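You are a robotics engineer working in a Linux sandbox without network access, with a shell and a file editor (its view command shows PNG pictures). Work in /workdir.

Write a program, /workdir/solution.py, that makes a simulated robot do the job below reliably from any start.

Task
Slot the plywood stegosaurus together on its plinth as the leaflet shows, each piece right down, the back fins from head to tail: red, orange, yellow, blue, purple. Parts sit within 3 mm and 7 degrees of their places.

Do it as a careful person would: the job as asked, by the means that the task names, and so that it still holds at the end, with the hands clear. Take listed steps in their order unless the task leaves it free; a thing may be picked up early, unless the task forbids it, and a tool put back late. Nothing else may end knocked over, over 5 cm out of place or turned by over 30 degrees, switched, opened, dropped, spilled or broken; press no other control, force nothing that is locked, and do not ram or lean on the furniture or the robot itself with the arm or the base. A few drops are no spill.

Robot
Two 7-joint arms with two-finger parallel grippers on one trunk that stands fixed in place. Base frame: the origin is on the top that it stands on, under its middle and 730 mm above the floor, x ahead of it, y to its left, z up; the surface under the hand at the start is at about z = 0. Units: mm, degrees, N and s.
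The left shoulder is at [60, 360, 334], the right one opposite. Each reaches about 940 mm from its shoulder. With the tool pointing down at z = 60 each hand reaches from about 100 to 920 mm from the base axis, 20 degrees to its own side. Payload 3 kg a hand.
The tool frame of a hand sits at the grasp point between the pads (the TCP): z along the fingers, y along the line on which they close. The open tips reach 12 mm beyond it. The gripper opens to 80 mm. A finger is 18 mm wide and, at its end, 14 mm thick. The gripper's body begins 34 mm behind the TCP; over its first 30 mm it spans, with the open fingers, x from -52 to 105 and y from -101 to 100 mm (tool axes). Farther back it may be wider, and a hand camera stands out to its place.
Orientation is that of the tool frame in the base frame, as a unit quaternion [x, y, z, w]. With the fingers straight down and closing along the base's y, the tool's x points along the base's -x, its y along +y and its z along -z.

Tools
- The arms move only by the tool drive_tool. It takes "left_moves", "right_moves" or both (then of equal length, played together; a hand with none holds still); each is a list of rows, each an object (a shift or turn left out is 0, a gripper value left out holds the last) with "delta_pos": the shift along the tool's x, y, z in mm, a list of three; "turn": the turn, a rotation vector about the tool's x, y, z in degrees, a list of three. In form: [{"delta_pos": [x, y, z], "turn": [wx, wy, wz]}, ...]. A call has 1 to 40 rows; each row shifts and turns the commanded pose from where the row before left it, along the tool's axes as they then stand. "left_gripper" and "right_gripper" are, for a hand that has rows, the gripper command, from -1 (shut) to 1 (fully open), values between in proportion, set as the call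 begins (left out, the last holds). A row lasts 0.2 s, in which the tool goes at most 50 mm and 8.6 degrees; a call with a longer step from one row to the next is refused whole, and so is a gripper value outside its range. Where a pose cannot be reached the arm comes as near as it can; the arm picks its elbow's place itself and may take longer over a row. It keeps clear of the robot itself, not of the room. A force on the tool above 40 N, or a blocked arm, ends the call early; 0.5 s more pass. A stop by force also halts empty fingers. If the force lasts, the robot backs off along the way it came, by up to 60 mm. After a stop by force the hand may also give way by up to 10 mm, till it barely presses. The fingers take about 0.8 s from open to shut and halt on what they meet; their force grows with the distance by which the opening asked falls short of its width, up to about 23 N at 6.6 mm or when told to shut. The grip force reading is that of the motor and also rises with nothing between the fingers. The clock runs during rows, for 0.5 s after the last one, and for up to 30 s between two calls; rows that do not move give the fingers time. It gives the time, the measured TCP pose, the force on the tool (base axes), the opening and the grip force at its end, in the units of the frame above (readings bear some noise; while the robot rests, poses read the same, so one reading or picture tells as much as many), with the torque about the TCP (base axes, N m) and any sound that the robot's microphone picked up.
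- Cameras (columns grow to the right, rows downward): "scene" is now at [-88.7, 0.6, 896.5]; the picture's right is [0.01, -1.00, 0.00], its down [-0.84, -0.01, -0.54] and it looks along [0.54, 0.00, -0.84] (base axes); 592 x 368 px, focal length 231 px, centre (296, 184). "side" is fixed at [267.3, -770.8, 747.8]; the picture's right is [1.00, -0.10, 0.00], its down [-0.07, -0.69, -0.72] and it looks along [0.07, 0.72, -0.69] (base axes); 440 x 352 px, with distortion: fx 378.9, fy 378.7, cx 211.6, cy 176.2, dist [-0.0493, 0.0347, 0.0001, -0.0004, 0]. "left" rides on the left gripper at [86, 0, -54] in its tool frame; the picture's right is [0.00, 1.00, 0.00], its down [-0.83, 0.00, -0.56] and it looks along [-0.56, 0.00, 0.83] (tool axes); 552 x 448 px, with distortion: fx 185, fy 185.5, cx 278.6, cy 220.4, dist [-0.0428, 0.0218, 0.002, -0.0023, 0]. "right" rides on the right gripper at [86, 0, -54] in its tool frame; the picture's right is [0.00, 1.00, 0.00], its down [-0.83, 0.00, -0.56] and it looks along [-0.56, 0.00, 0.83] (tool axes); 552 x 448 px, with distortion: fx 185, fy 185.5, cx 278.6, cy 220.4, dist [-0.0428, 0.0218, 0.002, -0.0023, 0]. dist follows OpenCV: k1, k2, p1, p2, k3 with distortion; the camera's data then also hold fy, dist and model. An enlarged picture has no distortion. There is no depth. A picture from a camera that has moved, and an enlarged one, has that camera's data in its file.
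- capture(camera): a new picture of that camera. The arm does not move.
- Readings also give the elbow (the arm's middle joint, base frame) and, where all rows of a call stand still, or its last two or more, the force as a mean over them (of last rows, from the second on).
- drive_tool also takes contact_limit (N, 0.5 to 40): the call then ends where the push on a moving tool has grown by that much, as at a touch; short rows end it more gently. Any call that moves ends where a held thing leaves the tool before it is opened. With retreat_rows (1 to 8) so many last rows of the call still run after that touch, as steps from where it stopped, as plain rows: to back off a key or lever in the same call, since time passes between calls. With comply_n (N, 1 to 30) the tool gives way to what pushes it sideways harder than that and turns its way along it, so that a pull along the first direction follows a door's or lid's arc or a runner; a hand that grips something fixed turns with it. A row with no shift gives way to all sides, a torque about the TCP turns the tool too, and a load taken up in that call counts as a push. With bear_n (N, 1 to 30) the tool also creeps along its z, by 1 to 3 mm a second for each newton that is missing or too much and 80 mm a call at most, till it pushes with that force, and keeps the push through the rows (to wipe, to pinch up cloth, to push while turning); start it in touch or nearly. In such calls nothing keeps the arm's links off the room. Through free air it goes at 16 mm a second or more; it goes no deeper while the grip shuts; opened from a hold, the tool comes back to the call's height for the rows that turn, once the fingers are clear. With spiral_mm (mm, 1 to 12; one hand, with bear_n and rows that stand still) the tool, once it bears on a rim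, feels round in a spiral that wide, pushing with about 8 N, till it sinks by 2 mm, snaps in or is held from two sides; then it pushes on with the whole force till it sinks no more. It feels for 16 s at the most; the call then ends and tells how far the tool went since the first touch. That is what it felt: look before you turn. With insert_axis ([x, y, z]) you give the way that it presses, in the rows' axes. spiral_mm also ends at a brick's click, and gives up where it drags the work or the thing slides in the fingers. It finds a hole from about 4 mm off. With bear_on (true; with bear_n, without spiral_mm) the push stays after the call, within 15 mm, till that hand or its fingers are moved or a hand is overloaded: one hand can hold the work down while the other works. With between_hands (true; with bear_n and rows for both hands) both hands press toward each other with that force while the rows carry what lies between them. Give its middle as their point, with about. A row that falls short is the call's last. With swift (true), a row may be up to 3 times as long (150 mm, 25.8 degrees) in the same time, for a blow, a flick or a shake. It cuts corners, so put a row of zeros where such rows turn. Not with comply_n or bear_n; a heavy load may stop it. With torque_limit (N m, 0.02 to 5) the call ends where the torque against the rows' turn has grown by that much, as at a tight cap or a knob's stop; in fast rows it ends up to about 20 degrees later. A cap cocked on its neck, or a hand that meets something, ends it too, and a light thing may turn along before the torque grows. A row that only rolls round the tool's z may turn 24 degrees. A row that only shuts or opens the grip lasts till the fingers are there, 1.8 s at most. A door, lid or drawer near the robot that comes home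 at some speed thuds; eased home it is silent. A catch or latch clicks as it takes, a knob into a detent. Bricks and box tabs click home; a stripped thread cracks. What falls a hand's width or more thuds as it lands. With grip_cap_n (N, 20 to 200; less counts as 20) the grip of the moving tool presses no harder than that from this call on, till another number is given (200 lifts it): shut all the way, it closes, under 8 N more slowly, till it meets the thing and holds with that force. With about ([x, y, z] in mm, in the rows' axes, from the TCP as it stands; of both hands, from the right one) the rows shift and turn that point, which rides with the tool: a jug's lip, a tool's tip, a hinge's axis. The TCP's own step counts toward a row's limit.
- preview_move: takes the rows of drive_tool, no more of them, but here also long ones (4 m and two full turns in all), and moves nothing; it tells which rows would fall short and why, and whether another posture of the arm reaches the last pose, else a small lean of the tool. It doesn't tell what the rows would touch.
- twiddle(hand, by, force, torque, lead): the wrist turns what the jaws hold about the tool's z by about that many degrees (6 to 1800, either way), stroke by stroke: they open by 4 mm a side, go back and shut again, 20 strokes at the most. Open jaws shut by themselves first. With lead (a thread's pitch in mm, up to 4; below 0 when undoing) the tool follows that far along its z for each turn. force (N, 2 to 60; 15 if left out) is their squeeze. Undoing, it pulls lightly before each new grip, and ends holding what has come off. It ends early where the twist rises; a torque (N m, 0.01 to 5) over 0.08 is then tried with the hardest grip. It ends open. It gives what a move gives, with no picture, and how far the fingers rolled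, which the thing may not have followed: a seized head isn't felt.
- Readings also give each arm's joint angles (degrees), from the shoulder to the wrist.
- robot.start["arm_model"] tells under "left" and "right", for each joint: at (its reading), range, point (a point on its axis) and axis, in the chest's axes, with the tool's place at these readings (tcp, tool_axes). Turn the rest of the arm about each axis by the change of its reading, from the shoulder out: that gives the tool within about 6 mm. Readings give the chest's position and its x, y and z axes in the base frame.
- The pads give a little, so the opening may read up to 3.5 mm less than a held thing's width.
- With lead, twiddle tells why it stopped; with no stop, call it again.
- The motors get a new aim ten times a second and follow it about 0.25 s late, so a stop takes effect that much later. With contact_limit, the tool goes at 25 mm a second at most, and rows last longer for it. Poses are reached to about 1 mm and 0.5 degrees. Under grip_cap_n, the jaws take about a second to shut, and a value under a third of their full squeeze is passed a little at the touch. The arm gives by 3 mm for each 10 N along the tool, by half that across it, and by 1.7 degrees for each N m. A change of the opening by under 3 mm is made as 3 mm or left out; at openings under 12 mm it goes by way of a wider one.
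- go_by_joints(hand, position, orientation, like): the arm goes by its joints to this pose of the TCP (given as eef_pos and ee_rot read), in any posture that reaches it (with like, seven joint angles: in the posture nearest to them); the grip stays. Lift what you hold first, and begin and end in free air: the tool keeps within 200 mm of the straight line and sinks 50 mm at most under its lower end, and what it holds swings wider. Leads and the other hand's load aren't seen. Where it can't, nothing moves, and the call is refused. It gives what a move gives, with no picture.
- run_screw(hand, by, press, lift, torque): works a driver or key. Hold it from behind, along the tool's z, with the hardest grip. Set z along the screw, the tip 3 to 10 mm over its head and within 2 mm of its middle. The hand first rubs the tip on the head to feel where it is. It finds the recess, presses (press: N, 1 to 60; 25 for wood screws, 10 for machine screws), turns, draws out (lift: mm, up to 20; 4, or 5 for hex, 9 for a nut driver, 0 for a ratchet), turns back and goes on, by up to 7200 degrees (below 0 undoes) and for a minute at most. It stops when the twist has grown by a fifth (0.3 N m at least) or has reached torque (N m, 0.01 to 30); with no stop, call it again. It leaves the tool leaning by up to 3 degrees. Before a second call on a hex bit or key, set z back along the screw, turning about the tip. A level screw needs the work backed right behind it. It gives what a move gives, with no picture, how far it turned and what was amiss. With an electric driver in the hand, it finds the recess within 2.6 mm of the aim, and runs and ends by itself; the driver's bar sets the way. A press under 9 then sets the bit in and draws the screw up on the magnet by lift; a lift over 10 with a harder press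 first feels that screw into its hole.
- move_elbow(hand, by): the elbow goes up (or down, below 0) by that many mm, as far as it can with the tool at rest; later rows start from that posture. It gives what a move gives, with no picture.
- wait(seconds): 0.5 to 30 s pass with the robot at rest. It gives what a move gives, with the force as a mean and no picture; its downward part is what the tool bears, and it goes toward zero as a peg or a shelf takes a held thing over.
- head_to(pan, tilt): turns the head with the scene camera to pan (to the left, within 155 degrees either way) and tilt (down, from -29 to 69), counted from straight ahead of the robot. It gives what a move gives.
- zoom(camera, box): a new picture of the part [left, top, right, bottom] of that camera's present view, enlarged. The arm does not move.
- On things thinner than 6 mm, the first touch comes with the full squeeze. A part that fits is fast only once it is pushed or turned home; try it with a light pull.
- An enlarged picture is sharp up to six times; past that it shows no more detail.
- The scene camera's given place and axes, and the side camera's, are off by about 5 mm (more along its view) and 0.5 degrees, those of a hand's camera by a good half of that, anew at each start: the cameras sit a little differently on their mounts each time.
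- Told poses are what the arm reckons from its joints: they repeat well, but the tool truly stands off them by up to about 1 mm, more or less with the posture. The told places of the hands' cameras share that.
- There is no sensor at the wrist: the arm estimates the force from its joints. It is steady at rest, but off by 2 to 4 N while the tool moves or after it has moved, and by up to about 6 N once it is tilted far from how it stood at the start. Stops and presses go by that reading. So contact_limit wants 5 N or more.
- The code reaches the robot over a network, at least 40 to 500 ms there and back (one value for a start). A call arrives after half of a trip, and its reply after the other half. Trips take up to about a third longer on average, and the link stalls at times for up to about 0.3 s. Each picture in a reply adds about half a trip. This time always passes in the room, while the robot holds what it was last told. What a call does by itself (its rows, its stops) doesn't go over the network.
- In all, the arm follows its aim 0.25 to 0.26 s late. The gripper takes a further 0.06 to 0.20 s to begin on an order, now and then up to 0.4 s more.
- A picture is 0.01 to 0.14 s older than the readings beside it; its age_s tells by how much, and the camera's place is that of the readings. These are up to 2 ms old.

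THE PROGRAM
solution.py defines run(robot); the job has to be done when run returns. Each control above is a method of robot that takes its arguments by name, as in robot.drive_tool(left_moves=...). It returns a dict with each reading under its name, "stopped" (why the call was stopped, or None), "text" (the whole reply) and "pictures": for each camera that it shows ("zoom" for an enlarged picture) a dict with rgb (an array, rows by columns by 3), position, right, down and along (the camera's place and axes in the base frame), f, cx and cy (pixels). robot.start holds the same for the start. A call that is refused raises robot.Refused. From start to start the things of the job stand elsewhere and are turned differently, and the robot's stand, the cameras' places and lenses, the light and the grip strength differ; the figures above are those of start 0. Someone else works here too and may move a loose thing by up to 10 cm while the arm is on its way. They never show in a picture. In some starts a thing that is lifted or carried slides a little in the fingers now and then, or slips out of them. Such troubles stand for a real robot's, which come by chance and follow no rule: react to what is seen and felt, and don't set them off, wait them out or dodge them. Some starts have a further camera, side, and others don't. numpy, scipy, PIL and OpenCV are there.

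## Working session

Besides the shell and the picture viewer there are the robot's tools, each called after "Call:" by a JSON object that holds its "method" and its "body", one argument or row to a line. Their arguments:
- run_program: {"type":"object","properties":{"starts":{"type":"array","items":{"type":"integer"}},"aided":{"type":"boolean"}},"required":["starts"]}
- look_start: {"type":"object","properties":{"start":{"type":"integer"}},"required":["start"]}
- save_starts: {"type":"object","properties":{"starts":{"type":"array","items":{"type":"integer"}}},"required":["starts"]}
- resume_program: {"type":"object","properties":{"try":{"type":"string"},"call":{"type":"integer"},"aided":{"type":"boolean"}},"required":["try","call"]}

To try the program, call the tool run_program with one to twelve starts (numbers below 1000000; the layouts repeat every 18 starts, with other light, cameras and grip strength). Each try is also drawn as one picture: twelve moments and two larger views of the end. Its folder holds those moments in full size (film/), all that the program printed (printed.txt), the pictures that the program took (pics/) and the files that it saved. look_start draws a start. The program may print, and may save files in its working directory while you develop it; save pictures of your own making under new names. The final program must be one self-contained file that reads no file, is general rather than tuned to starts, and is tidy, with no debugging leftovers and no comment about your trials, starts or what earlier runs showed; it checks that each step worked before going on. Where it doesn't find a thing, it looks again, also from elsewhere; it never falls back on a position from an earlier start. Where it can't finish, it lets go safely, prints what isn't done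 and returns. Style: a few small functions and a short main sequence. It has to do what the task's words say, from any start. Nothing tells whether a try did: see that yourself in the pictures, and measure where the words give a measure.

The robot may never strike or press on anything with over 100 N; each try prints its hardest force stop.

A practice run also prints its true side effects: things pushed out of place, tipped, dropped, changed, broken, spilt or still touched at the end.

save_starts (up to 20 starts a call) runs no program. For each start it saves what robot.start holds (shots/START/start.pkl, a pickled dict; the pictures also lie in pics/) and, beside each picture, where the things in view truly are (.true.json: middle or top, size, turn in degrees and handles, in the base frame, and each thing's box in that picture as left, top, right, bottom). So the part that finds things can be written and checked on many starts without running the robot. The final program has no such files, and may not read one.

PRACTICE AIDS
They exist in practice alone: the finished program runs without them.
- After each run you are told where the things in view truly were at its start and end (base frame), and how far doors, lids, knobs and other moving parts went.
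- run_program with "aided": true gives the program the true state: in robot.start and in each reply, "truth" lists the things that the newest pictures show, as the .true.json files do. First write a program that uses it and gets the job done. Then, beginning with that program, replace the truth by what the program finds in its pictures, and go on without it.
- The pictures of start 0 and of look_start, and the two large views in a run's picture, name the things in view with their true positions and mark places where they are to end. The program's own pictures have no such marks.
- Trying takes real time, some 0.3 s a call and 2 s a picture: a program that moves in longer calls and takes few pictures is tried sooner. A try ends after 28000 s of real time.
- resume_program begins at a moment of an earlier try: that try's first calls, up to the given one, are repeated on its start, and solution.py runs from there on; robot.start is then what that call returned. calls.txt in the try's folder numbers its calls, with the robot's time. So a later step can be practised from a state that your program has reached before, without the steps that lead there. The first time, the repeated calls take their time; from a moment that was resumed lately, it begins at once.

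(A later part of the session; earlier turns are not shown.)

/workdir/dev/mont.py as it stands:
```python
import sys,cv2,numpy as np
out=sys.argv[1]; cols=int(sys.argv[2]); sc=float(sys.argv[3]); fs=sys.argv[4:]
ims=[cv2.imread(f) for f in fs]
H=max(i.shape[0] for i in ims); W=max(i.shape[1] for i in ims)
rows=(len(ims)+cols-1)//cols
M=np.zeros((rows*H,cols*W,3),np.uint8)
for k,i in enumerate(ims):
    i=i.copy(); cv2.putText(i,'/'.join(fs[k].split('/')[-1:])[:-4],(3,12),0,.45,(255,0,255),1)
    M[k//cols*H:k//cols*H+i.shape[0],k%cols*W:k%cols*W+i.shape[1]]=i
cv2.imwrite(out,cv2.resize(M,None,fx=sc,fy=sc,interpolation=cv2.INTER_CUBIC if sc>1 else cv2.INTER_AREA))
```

```bash
cd /workdir && for s in 216 217; do echo == $s; grep -v '(k' runs/033_start$s/log.txt | cut -c1-200 | awk '/INJECT/{f=1} f' | head -90; done
```

```text
== 216
INJECT body tip [464.   53.6 208.2]
TROUBLE body injected drop [463.8  53.7 208.1] 0.0
travel right [491.8  123.7  227.59] cost 0.39 [ 81.  22. -32. 114.  -8.  35.  58.]
  hints [(0.79, array([539.,  54.])), (0.49, array([503.,  33.])), (0.07, array([416., 225.])), (0.06, array([ 617., -144.]))]
travel right [566.8  123.7  227.59] cost 1.71 [ 59.  27. -15. 102. -13.  38.  56.]
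  TUMBLE [491.69  18.56   2.42 -32.31   2.77 -71.53] [515.09  24.44  40.41] 0.12
travel right [530.8  102.7  227.59] cost 0.45 [ 59.  21. -13. 112. -17.  36.  60.]
  TUMBLE [487.61  32.24   2.71 -28.86   0.07 -73.12] [508.41  38.51  42.12] 0.95
  seat [289.54 -50.37  -0.09   0.13   0.05 -90.02] 0.61
  sits body [-88.99 218.94 -78.35 -28.79  -4.22  16.55]
options body 26 [(49.1, 'l', 9), (50.6, 'l', 9), (51.6, 'r', 9), (52.6, 'l', 9), (52.9, 'r', 9), (53.1, 'r', 9)]
travel right [ 330. -620.  340.] cost 0.0 [-44. -31.  -0. 148.  -0.  63. -44.]
travel left [507.73 135.43 191.72] cost 40.06 [ 16.   9.  -0. 132.  50.  58.  96.]
  chose left [487.61  32.24   2.71 -28.86   0.07 -73.12] [-63.   0.  50. 180. -30.   0.] 9 [15.3  35.94 45.54]
  measure [489.04  32.25   3.85 -34.95  -0.13 -72.98] 0.97 [ 0.4   0.65  1.66 -6.08 -0.23  0.01]
TROUBLE body it is not where it was seen [507.6 135.3 191.7] 80.0
travel left [515.61 102.24 227.59] cost 0.0 [ 18.  -1.  12. 142. -25.  23.  51.]
  hints [(0.78, array([539.,  56.])), (0.5, array([503.,  35.])), (0.06, array([ 611., -142.])), (0.06, array([ 617., -142.]))]
travel left [566.61 126.24 227.59] cost 1.54 [ -5.   5.  30. 136. -27.  24.  47.]
  TUMBLE [487.74  32.67   3.8  -34.91   0.07 -73.02] [512.38  40.14  40.7 ] 0.96
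  seat [289.5  -50.42   0.04   0.45  -0.15 -89.85] 0.59
  sits body [-89.89 223.43 -80.87 -35.09  -4.85  16.4 ]
options body 6 [(54.1, 'l', 9), (55.6, 'l', 9), (58.2, 'l', 9), (59.7, 'l', 9), (61.1, 'l', 9), (62.6, 'l', 9)]
travel left [516.41 138.55 189.36] cost 46.12 [-13.  14.  27. 128.  43.  60. 101.]
  chose left [487.74  32.67   3.8  -34.91   0.07 -73.02] [-63.   0.  50. 180. -30.   0.] 9 [19.69 37.32 42.65]
  measure [488.95  33.25   2.71 -40.     0.1  -72.82] 0.42 [-0.2   1.71 -0.13 -5.09 -0.1   0.17]
TROUBLE body it is not where it was seen [516.9 138.6 189.6] 80.0
travel left [515.74 102.67 227.59] cost 0.0 [-10.  -1.  40. 142. -24.  23.  50.]
  hints [(0.77, array([539.,  57.])), (0.54, array([506.,  39.])), (0.06, array([ 620., -138.])), (0.05, array([ 620., -138.]))]
travel left [566.74 126.67 227.59] cost 1.55 [ -5.   5.  30. 136. -27.  24.  47.]
  TUMBLE [488.1   32.9    4.28 -45.96   0.1  -72.36] [518.95  42.65  35.57] 0.93
  seat [289.26 -50.3    0.18   0.45  -0.16 -89.97] 0.54
  sits body [-92.72 230.01 -86.17 -46.02  -6.75  16.79]
options body 0 []
SHOVE body left [ 538.08  129.59   39.61 -180.      0.   -165.  ] [ -9.84 -36.71]
travel left [538.08 129.59 155.1 ] cost 26.75 [  4.  14.  22. 131.  -8.  36.  47.]
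  shoved [ 2.26 10.01  0.39] [-1.4  0.5 -1.2]
TROUBLE body it had to be shoved into the open [530.5 102.5 225.5] 0.0
travel left [556.24 162.89 227.59] cost 0.38 [ -0.   1.  22. 141. -21.  21.  40.]
  hints [(0.52, array([522.,  36.])), (0.45, array([528.,  36.])), (0.07, array([399., 207.]))]
travel left [550.24 105.89 227.59] cost 0.53 [ 14.   4.  13. 137. -25.  24.  49.]
  TUMBLE [470.19  26.31   5.32 -79.24   0.05 -70.81] [511.94  40.84  13.72] 0.87
  seat [289.23 -50.45   0.37   0.32   0.15 -89.78] 0.56
  sits body [ -90.48  223.12 -108.12  -78.81  -13.16   15.82]
options body 18 [(34.1, 'l', 24), (34.2, 'l', 24), (35.1, 'r', 24), (35.5, 'l', 24), (35.8, 'l', 24), (36.1, 'r', 24)]
travel left [431.8  163.24 165.17] cost 5.08 [ 18.  -6.  11. 156. -18.  23. -16.]
  chose left [470.19  26.31   5.32 -79.24   0.05 -70.81] [-142.    -8.8   22.    90.    10.   180. ] 24 [-10.57  -3.73  58.94]
  measure [471.12  27.09   5.49 -79.22   0.13 -70.76] 0.79 [-0.43  0.05  1.15  0.01 -0.03  0.09]
  measure [470.74  26.9    5.68 -79.22   0.09 -70.8 ] 0.97 [ 0.05 -0.27 -0.38  0.    0.02 -0.05]
  gripped 23.3 24 [ 0.   2.3 -0.1] [ 0.08  0.17 -0.01  0.   -0.23 -0.02]
    kept 0.9 40.26 best 0.32 65.52 [-4.27 38.46 -3.02 -0.01  1.17 13.56]
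  SLID [  4.84  -0.12  -3.53   1.67 -15.76  -1.32] 0.32 23.1
PASSES body [0.0, 0.0, 1.5, 1.5, 3.0] [9.9, 10.1, 10.8, 12.5, 12.5, 12.5]
travel left [400.   -0.  436.2] cost 1.16 [  36.  -30.   11.  147. -115.   24.  -27.]
    kept 0.06 6.45 best 0.06 6.45 [ 0.  0. -0. -0. -0. -0.]
  hold [ 0.55 -1.95 -0.05 -0.04  0.01 -0.65] 0.06 22.7
travel right [ 314.66 -172.85  340.91] cost 0.75 [-107.   66.   98.  164. -146.  -16.   81.]
  meet [ 370.11   -4.47  295.46  -44.33   69.69 -154.4 ] [  0.   0.  63. 180.   0.   0.] 9
  taker sees [-1.06  0.21  1.15 -1.71 -1.66  0.76] 0.03
  taker sees [-0.1   0.04  0.1  -0.15 -2.35  0.09] 0.02
  gripped 0.0 9 [-0.9 -0.2  0.4] [ 0.4  -0.26 -0.12 -0.07 -0.19 -0.  ]
TROUBLE body the fingers missed it [400.   -0.2 436.3] 22.7
travel right [ 330. -620.  340.] cost 0.0 [-44. -31.  -0. 148.  -0.  63. -44.]
    STRAYED [-18.32   6.91  -1.71  -7.9  -35.09  -7.93  45.64]
== 217
INJECT body tip [428.8 -79.  207.8]
TROUBLE body injected drop [428.9 -78.8 207.7] 0.0
travel right [488.9   -8.8  225.41] cost 0.38 [-36.  49.  85. 120. -55.  68.  75.]
  seen blue [ 365.1  -297.51   12.16    0.15    0.1   153.48] 0.96
  hints [(0.51, array([ 429., -118.])), (0.5, array([ 429., -121.])), (0.07, array([324.,  65.])), (0.06, array([306.,  50.]))]
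travel right [488.9  -47.8  225.41] cost 0.37 [-44.  46.  88. 125. -53.  65.  72.]
  TUMBLE [ 368.52 -134.3    25.79  -86.9     7.68  -78.43] [ 412.61 -125.6    28.2 ] 0.91
  seat [289.24 -49.67   0.29   0.46   0.08 -90.12] 0.96
  sits body [ 75.62 123.75 -92.96 -87.69  -2.74  15.14]
options body 13 [(35.6, 'r', 69), (36.6, 'l', 69), (38.2, 'r', 69), (46.5, 'r', 29), (48.4, 'r', 29), (48.7, 'r', 29)]
travel right [ 415.36 -219.8   169.94] cost 4.64 [ -87.   58.   96.  156.  -68.   56. -201.]
  chose right [ 368.52 -134.3    25.79  -86.9     7.68  -78.43] [ 84.5  -8.8  32.5  90.  -16.  180. ] 69 [-1.57 -8.49 59.38]
  measure [ 370.24 -134.27   25.66  -86.47    7.8   -78.36] 0.92 [ 0.33  0.18  1.68  0.42 -0.06  0.12]
  measure [ 369.93 -134.24   25.43  -86.33    7.79  -78.33] 0.97 [-0.06  0.22 -0.31  0.14 -0.03 -0.01]
  gripped 68.6 69 [0.1 2.6 0.2] [-0.95 -0.13  6.57 -0.01 -0.24 -0.11]
    kept 0.08 26.43 best 0.99 236.13 [ -3.59  20.44   9.87  -4.52   7.15 -15.04]
  SLID [-3.63  0.08  1.89  0.48 19.59 -6.83] 0.99 66.7
PASSES body [0.0, 0.0, 1.5, 1.5, 3.0] [2.4, 3.0, 9.8, 9.8, 10.3, 10.5]
travel right [400.     0.   396.01] cost 0.04 [  17.  -29.   30.  148. -129.   21. -187.]
    STRAYED [-162.46    8.63   58.17    1.22  113.62   -9.93  287.44]
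    STOP right stopped (right hand): the held thing left the tool; the commanded pose is now the measured one [ 481.9 -369.6  950.7] 7.3 [-2.3  1.2 -2. ] 479.2 None
TROUBLE body the right arm was stopped on its way (stopped (right hand): the held thing left the tool; the commanded pose is now the measured one) [ 481.9 -369.6  950.7] 7.3
travel right [ 541.9  -299.6   225.41] cost 0.57 [ -9.  -2.  16. 138.   1.  44.   7.]
  seen red [ 346.01 -335.83   11.9    -0.15   -0.15  153.22] 0.95
  seen orange [ 286.78 -454.7    12.42    0.26    0.06  153.42] 0.92
  seen yellow [ 326.44 -375.65   11.68    0.29   -0.06  153.52] 0.93
  seen blue [ 365.54 -296.19   11.81    0.32   -0.15  153.47] 0.98
  seen purple [ 306.55 -414.77   12.23   -0.17   -0.18  153.5 ] 1.0
  hints [(0.47, array([ 590., -370.])), (0.45, array([ 602., -370.]))]
travel right [ 617.9  -299.6   228.02] cost 11.2 [  0.   4.   6. 137.  -7.  19.  12.]
  TUMBLE [ 593.31 -402.64    5.02  -90.05    0.13  -35.34] [ 619.34 -365.93    4.99] 0.89
  seat [289.16 -50.13   0.9    0.03  -0.05 -89.95] 0.0
  sits body [ 316.1   329.9  -116.39  -82.61  -42.48   42.73]
options body 2 [(45.7, 'r', 24), (89.6, 'r', 24)]
travel right [ 459.24 -287.87  163.45] cost 12.35 [-58. -17.  65. 158. -90.   4. -55.]
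  chose right [ 593.31 -402.64    5.02  -90.05    0.13  -35.34] [-142.    -12.26   22.    -84.22   -8.18  -35.41] 24 [-30.99  14.7   49.23]
  measure [ 594.58 -404.15    6.62  -90.23   -0.26  -35.5 ] 0.88 [ 1.9  -1.6  -0.51 -0.18  0.16 -0.39]
  measure [ 594.31 -403.77    6.42  -90.18   -0.33  -35.51] 0.93 [-0.45  0.19  0.16  0.05  0.01 -0.07]
  gripped 22.4 24 [0.1 2.6 2.3] [-0.11 -0.37  2.62  0.15  0.19 -0.03]
    STOP right stopped in row 4 (right hand): the held thing left the tool; the commanded pose is now the measured one [ 492.6 -303.8   31.2] 0.0 [1.6 1.2 0.2] 554.1 None
TROUBLE body it slipped out of the fingers [ 493.6 -304.9  456. ] 0.0
travel right [ 553.6  -234.8   225.41] cost 1.7 [-81. -32.  92. 131.  40.  55. -14.]
  seen red [ 346.05 -335.62   12.04   -0.66   -0.23  153.38] 0.98
  seen orange [ 286.67 -454.76   12.58    0.02   -0.06  153.43] 0.83
  seen yellow [ 325.71 -376.25   12.52    0.73   -0.14  153.56] 0.93
  seen blue [ 365.37 -296.36   12.28    0.22   -0.16  153.4 ] 0.99
  seen purple [ 306.32 -415.28   12.68    0.18   -0.1   153.47] 0.96
  hints [(0.47, array([ 599., -374.])), (0.46, array([ 605., -368.]))]
travel right [ 626.6  -303.8   228.02] cost 13.83 [-92. -44.  96. 130.  68.  42. -38.]
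  TUMBLE [ 596.7  -409.37    4.98  -89.99    0.12  -37.34] [ 623.99 -373.59    4.99] 0.87
  seat [289.16 -50.13   0.9    0.03  -0.05 -89.95] 0.0
  sits body [ 323.76  334.55 -116.4   -83.1   -40.92   41.19]
options body 0 []
SHOVE body right [ 459.49 -284.05   13.5   180.      0.    150.  ] [ 32.91 -19.  ]
travel right [ 459.49 -284.05  155.46] cost 16.58 [-69. -33.  86. 151.  51.  44.   5.]
  shoved [-15.4    9.75  -0.6 ] [-0.5  1.2 -0.4]
TROUBLE body it had to be shoved into the open [ 475.8 -293.3  225.9] 0.0
travel right [ 552.4  -233.05  225.41] cost 1.58 [-81. -29.  93. 131.  37.  54. -12.]
  seen red [ 345.99 -335.88   11.89   -0.68   -0.16  153.4 ] 0.97
  seen orange [ 286.59 -454.91   12.46    0.03   -0.07  153.37] 0.84
  seen yellow [ 325.61 -376.69   12.61    0.95   -0.12  153.32] 0.93
  seen blue [ 365.14 -296.52   12.15    0.16   -0.34  153.51] 1.0
  seen purple [ 306.25 -415.66   12.34    0.39    0.05  153.5 ] 0.97
  hints [(0.46, array([ 597., -384.])), (0.46, array([ 612., -384.]))]
travel right [ 625.4  -314.05  228.02] cost 13.43 [-92. -48.  94. 130.  72.  46. -41.]
  TUMBLE [ 600.23 -419.1     4.95  -89.93    0.11  -40.09] [ 629.21 -384.67    5.01] 0.9
  seat [289.16 -50.13   0.9    0.03  -0.05 -89.95] 0.0
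  sits body [ 334.85  339.75 -116.39  -83.75  -38.78   39.08]
options body 1 [(47.0, 'r', 24)]
travel right [ 476.03 -293.69  163.28] cost 13.58 [-50. -10.  58. 156. -86.  13. -58.]
  chose right [ 600.23 -419.1     4.95  -89.93    0.11  -40.09] [-142.    -12.26   22.    -84.22   -8.18  -35.41] 24 [-29.74  17.15  49.21]
  measure [ 601.66 -420.4     6.32  -90.15   -0.29  -40.25] 0.89 [ 1.93 -1.37 -0.07 -0.21  0.16 -0.4 ]
  measure [ 601.29 -420.11    6.6   -90.18   -0.36  -40.26] 0.89 [-0.47 -0.29 -0.02 -0.03  0.01 -0.07]
  gripped 22.8 24 [-0.7  3.2  3.4] [ 0.6  -0.09  3.24 -0.09  0.32  0.22]
    STOP right stopped in row 4 (right hand): the held thing left the tool; the commanded pose is now the measured one [ 508.8 -312.8   29.5] 0.0 [-0.2  2.8 -0.6] 737.7 None
TROUBLE body it slipped out of the fingers [ 509.5 -311.2  455.4] 0.0
```

View /workdir/runs/033_start216/film.png

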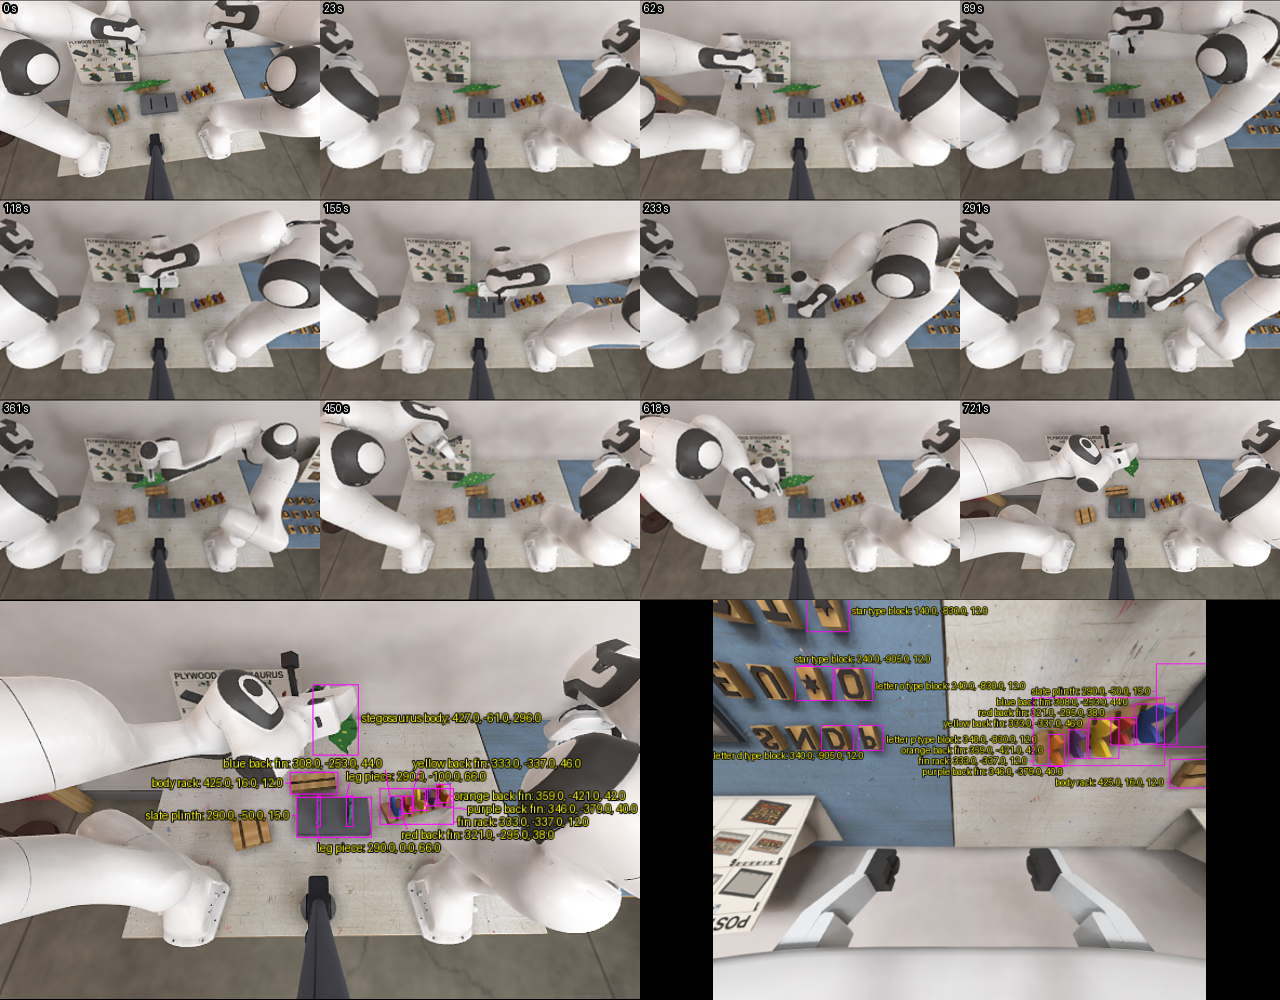

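View /workdir/runs/033_start217/film.png

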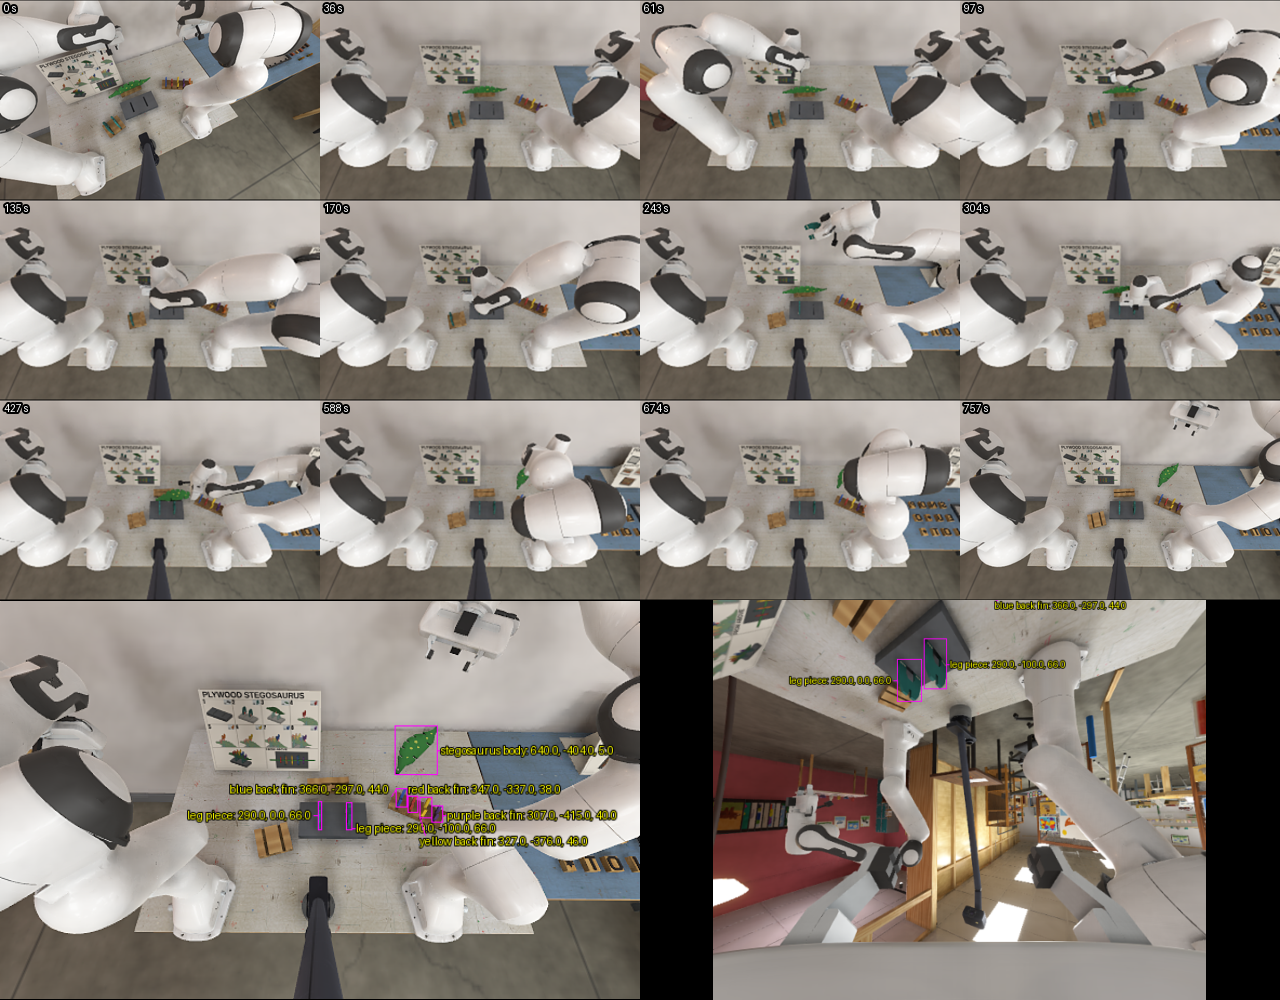

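```bash
cd /workdir && grep -n -A1 -E 'SLID|hold \[|taker sees' runs/033_start216/log.txt | tail -16 | cut -c1-120; grep -n -A1 -E 'SLID' runs/033_start217/log.txt | tail -4 | cut -c1-120; cat dev/p3_arm.py; for d in runs/0[12]*; do grep -H "LOST" $d/printed.txt 2>/dev/null; done | grep -E "^runs/0(1|2[0-3])" | cut -c1-100
```

```text
91:  hold [-0.24 -0.02  0.14  0.01  0.11  0.04] 0.99 9.0
92-  seat [289.89 -50.28   0.04   0.06   0.02 -90.08] 0.86
--
104:  hold [-0.2  -0.02  0.3   0.06  0.04  0.01] 1.0 9.0
105-INJECT body tip [464.   53.6 208.2]
--
186:  SLID [  4.84  -0.12  -3.53   1.67 -15.76  -1.32] 0.32 23.1
187-      (k37)
--
191:  hold [ 0.55 -1.95 -0.05 -0.04  0.01 -0.65] 0.06 22.7
192-      (k38)
--
195:  taker sees [-1.06  0.21  1.15 -1.71 -1.66  0.76] 0.03
196-      (k39)
197:  taker sees [-0.1   0.04  0.1  -0.15 -2.35  0.09] 0.02
198-      (k40)
124:  SLID [-3.63  0.08  1.89  0.48 19.59 -6.83] 0.99 66.7
125-      (k7)

# ---------------------------------------------------------------- arms

HAND_BALLS = np.array([(0, y, -55, 24) for y in (-80, -40, 0, 40, 80)] +
                      [(0, 0, -3, 16), (88, 0, -58, 22), (-40, 0, -62, 24)], float)
LINK_RADII = np.array([62, 62, 62, 62, 55, 52, 50, 50, 52, 52, 52, 52, 48, 50], float)
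MAST = np.array([(0, 0, z, 45) for z in range(0, 900, 50)], float)
TOO_COSTLY = 60
DOWN = turn(y=180)


class Arm:
    """One arm's kinematics, for many postures at once, and its moves."""

    def __init__(self, robot, hand):
        self.robot, self.hand = robot, hand
        model, chest = robot.start['arm_model'][hand], np.array(robot.start['chest position'])
        self.zero, self.limits = np.radians(model['at']), np.radians(model['range']).T
        self.points = np.array(model['point']) + chest
        self.axes = np.array(model['axis']) / norm(model['axis'], axis=1)[:, None]
        self.home = shift(*(chest + model['tcp']))
        self.home[:3, :3] = Rotation.from_matrix(np.transpose(model['tool_axes'])).as_matrix()
        self.side = np.sign(self.points[0, 1])
        self.base = np.array([(*self.points[0, :2], z, 78) for z in range(40, 360, 60)])
        self.seeds = np.random.default_rng(0).uniform(*self.limits, (160, 7)) * (0.7, 1, 0.5, 1, 1, 1, 1)
        self.berth = shift(330, self.side * 620, 340) @ DOWN
        postures, ok = self.solve(self.berth, self.seeds, 35)
        self.rest = min(postures[ok], key=lambda posture: abs(posture[2::2]).sum())
        self.note(robot.start)
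        self.aim = self.pose

    def note(self, reply):
        self.pose = shift(*reply[self.hand + '_eef_pos'])
        self.pose[:3, :3] = Rotation.from_quat(reply[self.hand + '_ee_rot']).as_matrix()
        self.posture = np.radians(reply[self.hand + '_joint angles'])
        self.gap = reply[self.hand + '_finger_gap']
        self.force = np.array(reply[self.hand + '_wrist_force'])  #D
        self.stopped = reply['stopped']
        if self.stopped and 'as much as was asked' not in self.stopped: log('    STOP', self.hand, self.stopped, self.pose[:3, 3], self.gap, self.force, reply['clock'], reply.get('sound'))  #D

    def forward(self, postures):
        """The tool's poses, and each joint's point and axis."""
        axes_now, place = np.eye(3)[None], np.zeros((len(postures), 3))
        points, axes = [], []
        for point, axis, angle in zip(self.points, self.axes, (postures - self.zero).T[..., None, None]):
            points.append(axes_now @ point + place)
            axes.append(axes_now @ axis + 0 * place)
            spin = np.cross(np.eye(3), axis)
            axes_now = axes_now @ (np.eye(3) + np.sin(angle) * spin + (1 - np.cos(angle)) * (spin @ spin))
            place = points[-1] - axes_now @ point
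        links = np.tile(np.eye(4), (len(postures), 1, 1))
        links[:, :3, :3], links[:, :3, 3] = axes_now, place
        return links @ self.home, np.stack(points, 1), np.stack(axes, 1)

    def solve(self, goal, postures, rounds):
        """Draws the postures to the goal; tells which got there."""
        for _ in range(rounds):
            tools, points, axes = self.forward(postures)
            twist = Rotation.from_matrix(goal[:3, :3] @ tools[:, :3, :3].transpose(0, 2, 1)).as_rotvec()
            miss = np.c_[(goal[:3, 3] - tools[:, :3, 3]) / 300, twist]
            slope = np.concatenate([np.cross(axes, tools[:, None, :3, 3] - points) / 300, axes], 2)
            pull = np.linalg.solve(slope.transpose(0, 2, 1) @ slope + 1e-3 * np.eye(6), miss[..., None])
            step = (slope @ pull)[..., 0]
            step /= np.maximum(1, 2 * abs(step).max(1, keepdims=True))
            postures = (postures + step).clip(self.limits[0] + 0.02, self.limits[1] - 0.02)
        return postures, norm(miss, axis=1) < 3e-3

    def balls(self, postures, load=()):
        """Balls (x, y, z, radius) that cover the links, then the hand and its load."""
        tools, points, axes = self.forward(postures)
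        shoulder, upper, elbow, wrist = (points[:, j] for j in (0, 2, 3, 4))
        fore = axes[:, 4] * np.sign(np.sum(axes[:, 4] * (wrist - elbow), 1, keepdims=True))
        tcp, down = tools[:, :3, 3], tools[:, :3, 2]
        links = [(shoulder + upper) / 2, (shoulder + 3 * upper) / 4, elbow + 40 * axes[:, 3], elbow - 40 * axes[:, 3],
                 wrist - 300 * fore, wrist - 210 * fore, wrist - 120 * fore + 45 * axes[:, 5],
                 wrist - 120 * fore - 45 * axes[:, 5], wrist + 55 * axes[:, 5], wrist - 55 * axes[:, 5], wrist,
                 tcp - 207 * down, tcp - 255 * down, tcp - 140 * down]
        carried = np.array([*HAND_BALLS, *load])
        centres = np.concatenate([np.stack(links, 1), tcp[:, None] + carried[:, :3] @ tools[:, :3, :3].transpose(0, 2, 1)], 1)
        radii = np.broadcast_to(np.r_[LINK_RADII, carried[:, 3]][:, None], (*centres.shape[:2], 1))
        return np.concatenate([centres, radii], 2)

    def slide(self, goal, speed=30.0, gap=None, **options):
        """Takes the tool straight to the goal, at so many mm a row; tells whether nothing stopped it."""
        if gap is not None:
            options[self.hand + '_gripper'] = min(gap / 40 - 1, 1)
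        self.note(self.robot.drive_tool(**{self.hand + '_moves': rows_between(self.aim, goal, speed)}, **options))
        self.aim = self.pose if self.stopped or not near(self.pose, goal, 12, 6) else goal
        return not self.stopped

    def move(self, goal, speed=30.0, **options):
        """The same where the way should be free."""
        if not self.slide(goal, speed, **options) or not near(self.pose, goal, 4, 3):
            raise Trouble(f'the {self.hand} hand did not get there ({self.stopped})')

    def reaches(self, poses):
        """Whether the robot would let the tool go through these poses from where it is."""
        rows = [row for a, b in zip([self.aim, *poses], poses) for row in rows_between(a, b, 25, 40 // len(poses))]
        text = self.robot.preview_move(**{self.hand + '_moves': rows})['text']
        if 'every row is in reach' not in text: log('    PREVIEW', len(rows), text[:300])  #D
        return 'every row is in reach' in text

    def steer(self, goal, mm, degrees):
        """Goes to the goal and takes out what the readings still show amiss."""
        self.move(goal, speed=6)
        for _ in range(4):
            if not near(self.pose, goal, mm, degrees):
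                self.move(self.aim @ nudge(0.5 * np.concatenate(offset(self.pose, goal))))

    def grip(self, gap):
        self.slide(self.aim, gap=gap)

    def swing(self, posture):
        """Takes the arm to the posture by its joints, else the tool straight there; tells whether it went."""
        goal = self.forward(posture[None])[0][0]
        try:
            self.note(self.robot.go_by_joints(
                hand=self.hand, position=goal[:3, 3].tolist(), like=np.degrees(posture).tolist(),
                orientation=Rotation.from_matrix(goal[:3, :3]).as_quat().tolist()))
            self.aim = self.pose if self.stopped else goal
        except self.robot.Refused:
            log('    REFUSED', self.hand, goal[:3, 3], np.degrees(posture))  #D
            if not self.reaches([goal]):
                return False
            self.slide(goal)
        if self.stopped:
            raise Trouble(f'the {self.hand} arm was stopped on its way ({self.stopped})')
        return True


def rows_between(start, goal, speed, most=40):
    moved, turned = offset(start, goal)
    count = int(min(most, max(1, np.ceil(norm(moved) / speed), np.ceil(norm(turned) / 7))))
    return [{'delta_pos': (turn(*(-turned * i / count))[:3, :3] @ moved / count).tolist(),
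             'turn': (turned / count).tolist()} for i in range(count)]


def least_gap(balls, others):
    gaps = norm(balls[:, :, None, :3] - others[:, :3], axis=3) - others[:, 3]
    return gaps.min(2) - balls[..., 3]


class Planner:
    """Chooses postures and ways that keep an arm off its stops, the walls, the other arm and the things.

    The other arm, the things and the load (in the tool's frame) are given as balls.
    """

    def __init__(self, arm, load, other, things):
        self.arm, self.load, self.other, self.things = arm, load, other, things

    def strains(self, postures, meeting=False, passing=False):
        """A cost for each thing to keep off, by posture.

        At a meeting the two hands may come close; in passing, the hand and its load keep well over everything.
        """
        arm, balls = self.arm, self.arm.balls(postures, self.load if passing else ())
        x, y, z, radius = balls.transpose(2, 0, 1)
        count = len(LINK_RADII) - 1 if meeting else None
        apart = least_gap(balls[:, :count], self.other[:count]).min(1)
        trunk = least_gap(balls, np.r_[arm.base * (1, -1, 1, 1), MAST]).min(1)
        own = least_gap(balls[:, 5:], arm.base).min(1)
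        walls = (np.minimum(760 - x, 850 - abs(y)) - radius).min(1)
        leaflet = (np.maximum(0.87 * (450 - x) + 0.5 * z, z - 275) - radius).min(1)
        clear = np.minimum(least_gap(balls, self.things), z - radius - (115 if passing else 40))
        links, hand = (part.min(1) for part in np.split(clear, [len(LINK_RADII)], 1))
        margins = np.degrees(np.minimum(postures - arm.limits[0], arm.limits[1] - postures))
        return np.array([((wanted - have).clip(0) / scale) ** 2 for have, wanted, scale in (
            (apart, 85, 6), (apart, 130, 40), (trunk, 75, 10), (own, 65, 12), (walls, 50, 5), (leaflet, 20, 20),
            (links, 20, 4), (hand, 20 if passing else -np.inf, 6), (np.degrees(postures[:, 3]), 60, 8),
            *((margin, 14, 4) for margin in margins.T))])

    def postures(self, poses, meeting=False):
        """The postures at the first pose from which the arm follows the others, and their costs."""
        first, ok = self.arm.solve(poses[0], np.r_[[self.arm.posture, self.arm.rest], self.arm.seeds], 35)
        first = now = first[ok]
        if not len(first):
            return first, np.zeros(0)
        costs = self.strains(first, meeting).sum(0)
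        for pose in poses[1:]:
            later, ok = self.arm.solve(pose, now, 8)
            costs = np.maximum(costs, self.strains(later, meeting).sum(0) + np.where(ok, 0, np.inf))
            costs += 2 * (abs(later - now).max(1) - 0.4).clip(0)
            now = later
        return first[costs < TOO_COSTLY], costs[costs < TOO_COSTLY]

    def cost(self, poses, meeting=False):
        return self.postures(poses, meeting)[1].min(initial=np.inf)

    def route(self, goal):
        """Postures a short swing apart that lead to the goal and come no nearer to anything than its ends do."""
        rng, start = np.random.default_rng(1), self.arm.posture
        best, via, spread = np.inf, (start + goal) / 2, 0.0
        for _ in range(200):
            trial = (via + spread * rng.normal(size=7)).clip(*self.arm.limits)
            way = np.r_[np.linspace(start, trial, 14), np.linspace(trial, goal, 14)]
            strains = self.strains(way, passing=True)
            excess = (strains - strains[:, [0, -1]].max(1, keepdims=True)).clip(0).sum(0)
            total = excess.max() + excess.mean() + 0.5 * norm(np.diff(way, axis=0), axis=1).sum()
            if total < best:
                best, via, worst = total, trial, excess.max()
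            if worst < 0.5:
                break
            spread = rng.uniform(0.05, 0.6)
        if worst > 0.5: log('    route', worst)  #D
        legs = [(start, via), (via, goal)] if spread else [(start, goal)]
        return [step for a, b in legs for step in np.linspace(a, b, int(abs(b - a).max() / 0.6) + 2)[1:] if worst < 4]

    def go(self, goal):
        """Takes the arm to a posture, planning anew whenever it strays; tells whether it got there."""
        for _ in range(3):
            for step in (steps := self.route(goal)):
                if not self.arm.swing(step):
                    return False
                if step is not steps[-1] and abs(self.arm.posture - step).max() > 0.25:
                    log('    STRAYED', np.degrees(self.arm.posture - step))  #D
                    break
            else:
                return bool(steps)
        return False
runs/021_start3/printed.txt:LOST red [ 311. -369.  127.] stopped in row 3 (left hand): the held thin
runs/021_start4/printed.txt:LOST front legs [258. 281. 183.] stopped in row 4 (right hand): the held
runs/021_start9/printed.txt:LOST front legs [325. 279. 227.] stopped (right hand): the held thing le
runs/022_start12/printed.txt:LOST orange [ 236. -425.  240.]
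runs/022_start12/printed.txt:LOST orange [ 252. -519.  210.]
runs/022_start12/printed.txt:LOST orange [ 398. -392.  300.]
runs/022_start8/printed.txt:LOST purple [ 311. -244.  191.]
runs/023_start19/printed.txt:LOST hind legs [224. 128. 218.]
runs/023_start19/printed.txt:LOST red [ 365. -346.  236.]
runs/023_start19/printed.txt:LOST blue [ 385. -306.  278.]
runs/023_start21/printed.txt:LOST hind legs [ 250. -150.  191.]
runs/023_start23/printed.txt:LOST front legs [375. 355. 217.]
runs/023_start23/printed.txt:LOST purple [ 414. -295.  279.]
runs/023_start29/printed.txt:LOST orange [ 243. -402.  238.]
```

```bash
cd /workdir && python dev/mont.py /tmp/m.png 3 1 runs/033_start216/k037.jpg runs/033_start216/k038.jpg runs/033_start216/k039.jpg runs/033_start216/k040.jpg runs/033_start217/k007.jpg; for d in runs/0*; do grep -H -E "LOST" $d/printed.txt 2>/dev/null; done | grep body | cut -c1-100; for d in runs/0*; do grep -H -c "INJECT body" $d/log.txt 2>/dev/null; done | grep -v ':0'
```

```text
runs/027_start200/printed.txt:LOST body [390.   8. 226.]
runs/027_start200/printed.txt:LOST body [ 455. -194.  157.]
runs/027_start201/printed.txt:LOST body [301. -95. 210.]
runs/027_start202/printed.txt:LOST body [366. 138. 206.]
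runs/027_start203/printed.txt:LOST body [290.  50. 186.]
runs/027_start204/printed.txt:LOST body [ 289. -128.  210.]
runs/027_start205/printed.txt:LOST body [337.   0. 207.]
runs/028_start200/printed.txt:LOST body [390.   8. 224.]
runs/028_start201/printed.txt:LOST body [301. -95. 211.]
runs/028_start202/printed.txt:LOST body [365. 150. 213.]
runs/028_start204/printed.txt:LOST body [ 289. -128.  210.]
runs/029_start206/printed.txt:LOST body [446. -41. 206.]
runs/029_start207/printed.txt:LOST body [419.  59. 172.]
runs/029_start209/printed.txt:LOST body [431.  54. 185.]
runs/031_start214/printed.txt:LOST body [427. 171. 177.]
runs/031_start214/printed.txt:LOST body [344. 178. 161.]
runs/031_start214/printed.txt:LOST body [345. 173. 167.]
runs/031_start214/printed.txt:LOST body [476. 140. 630.]
runs/031_start214/printed.txt:LOST body [389. 268. 158.]
runs/031_start215/printed.txt:LOST body [379.  29. 208.]
runs/032_start214/printed.txt:LOST body [438. 120. 210.]
runs/032_start214/printed.txt:LOST body [420. 287. 175.]
runs/032_start215/printed.txt:LOST body [387.  77. 207.]
runs/032_start215/printed.txt:LOST body [369. -33. 162.]
runs/032_start215/printed.txt:LOST body [320. 142. 159.]
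runs/033_start216/printed.txt:LOST body [464.  54. 208.]
runs/033_start217/printed.txt:LOST body [429. -79. 208.]
runs/033_start217/printed.txt:LOST body [ 482. -370.  951.]
runs/033_start217/printed.txt:LOST body [ 494. -305.  456.]
runs/033_start217/printed.txt:LOST body [ 510. -311.  455.]
runs/027_start200/log.txt:1
runs/027_start201/log.txt:1
runs/027_start202/log.txt:1
runs/027_start203/log.txt:1
runs/027_start204/log.txt:1
runs/027_start205/log.txt:1
runs/028_start200/log.txt:1
runs/028_start201/log.txt:1
runs/028_start202/log.txt:1
runs/028_start204/log.txt:1
runs/029_start206/log.txt:1
runs/029_start207/log.txt:1
runs/029_start209/log.txt:1
runs/032_start214/log.txt:1
runs/032_start215/log.txt:1
runs/033_start216/log.txt:1
runs/033_start217/log.txt:1
```

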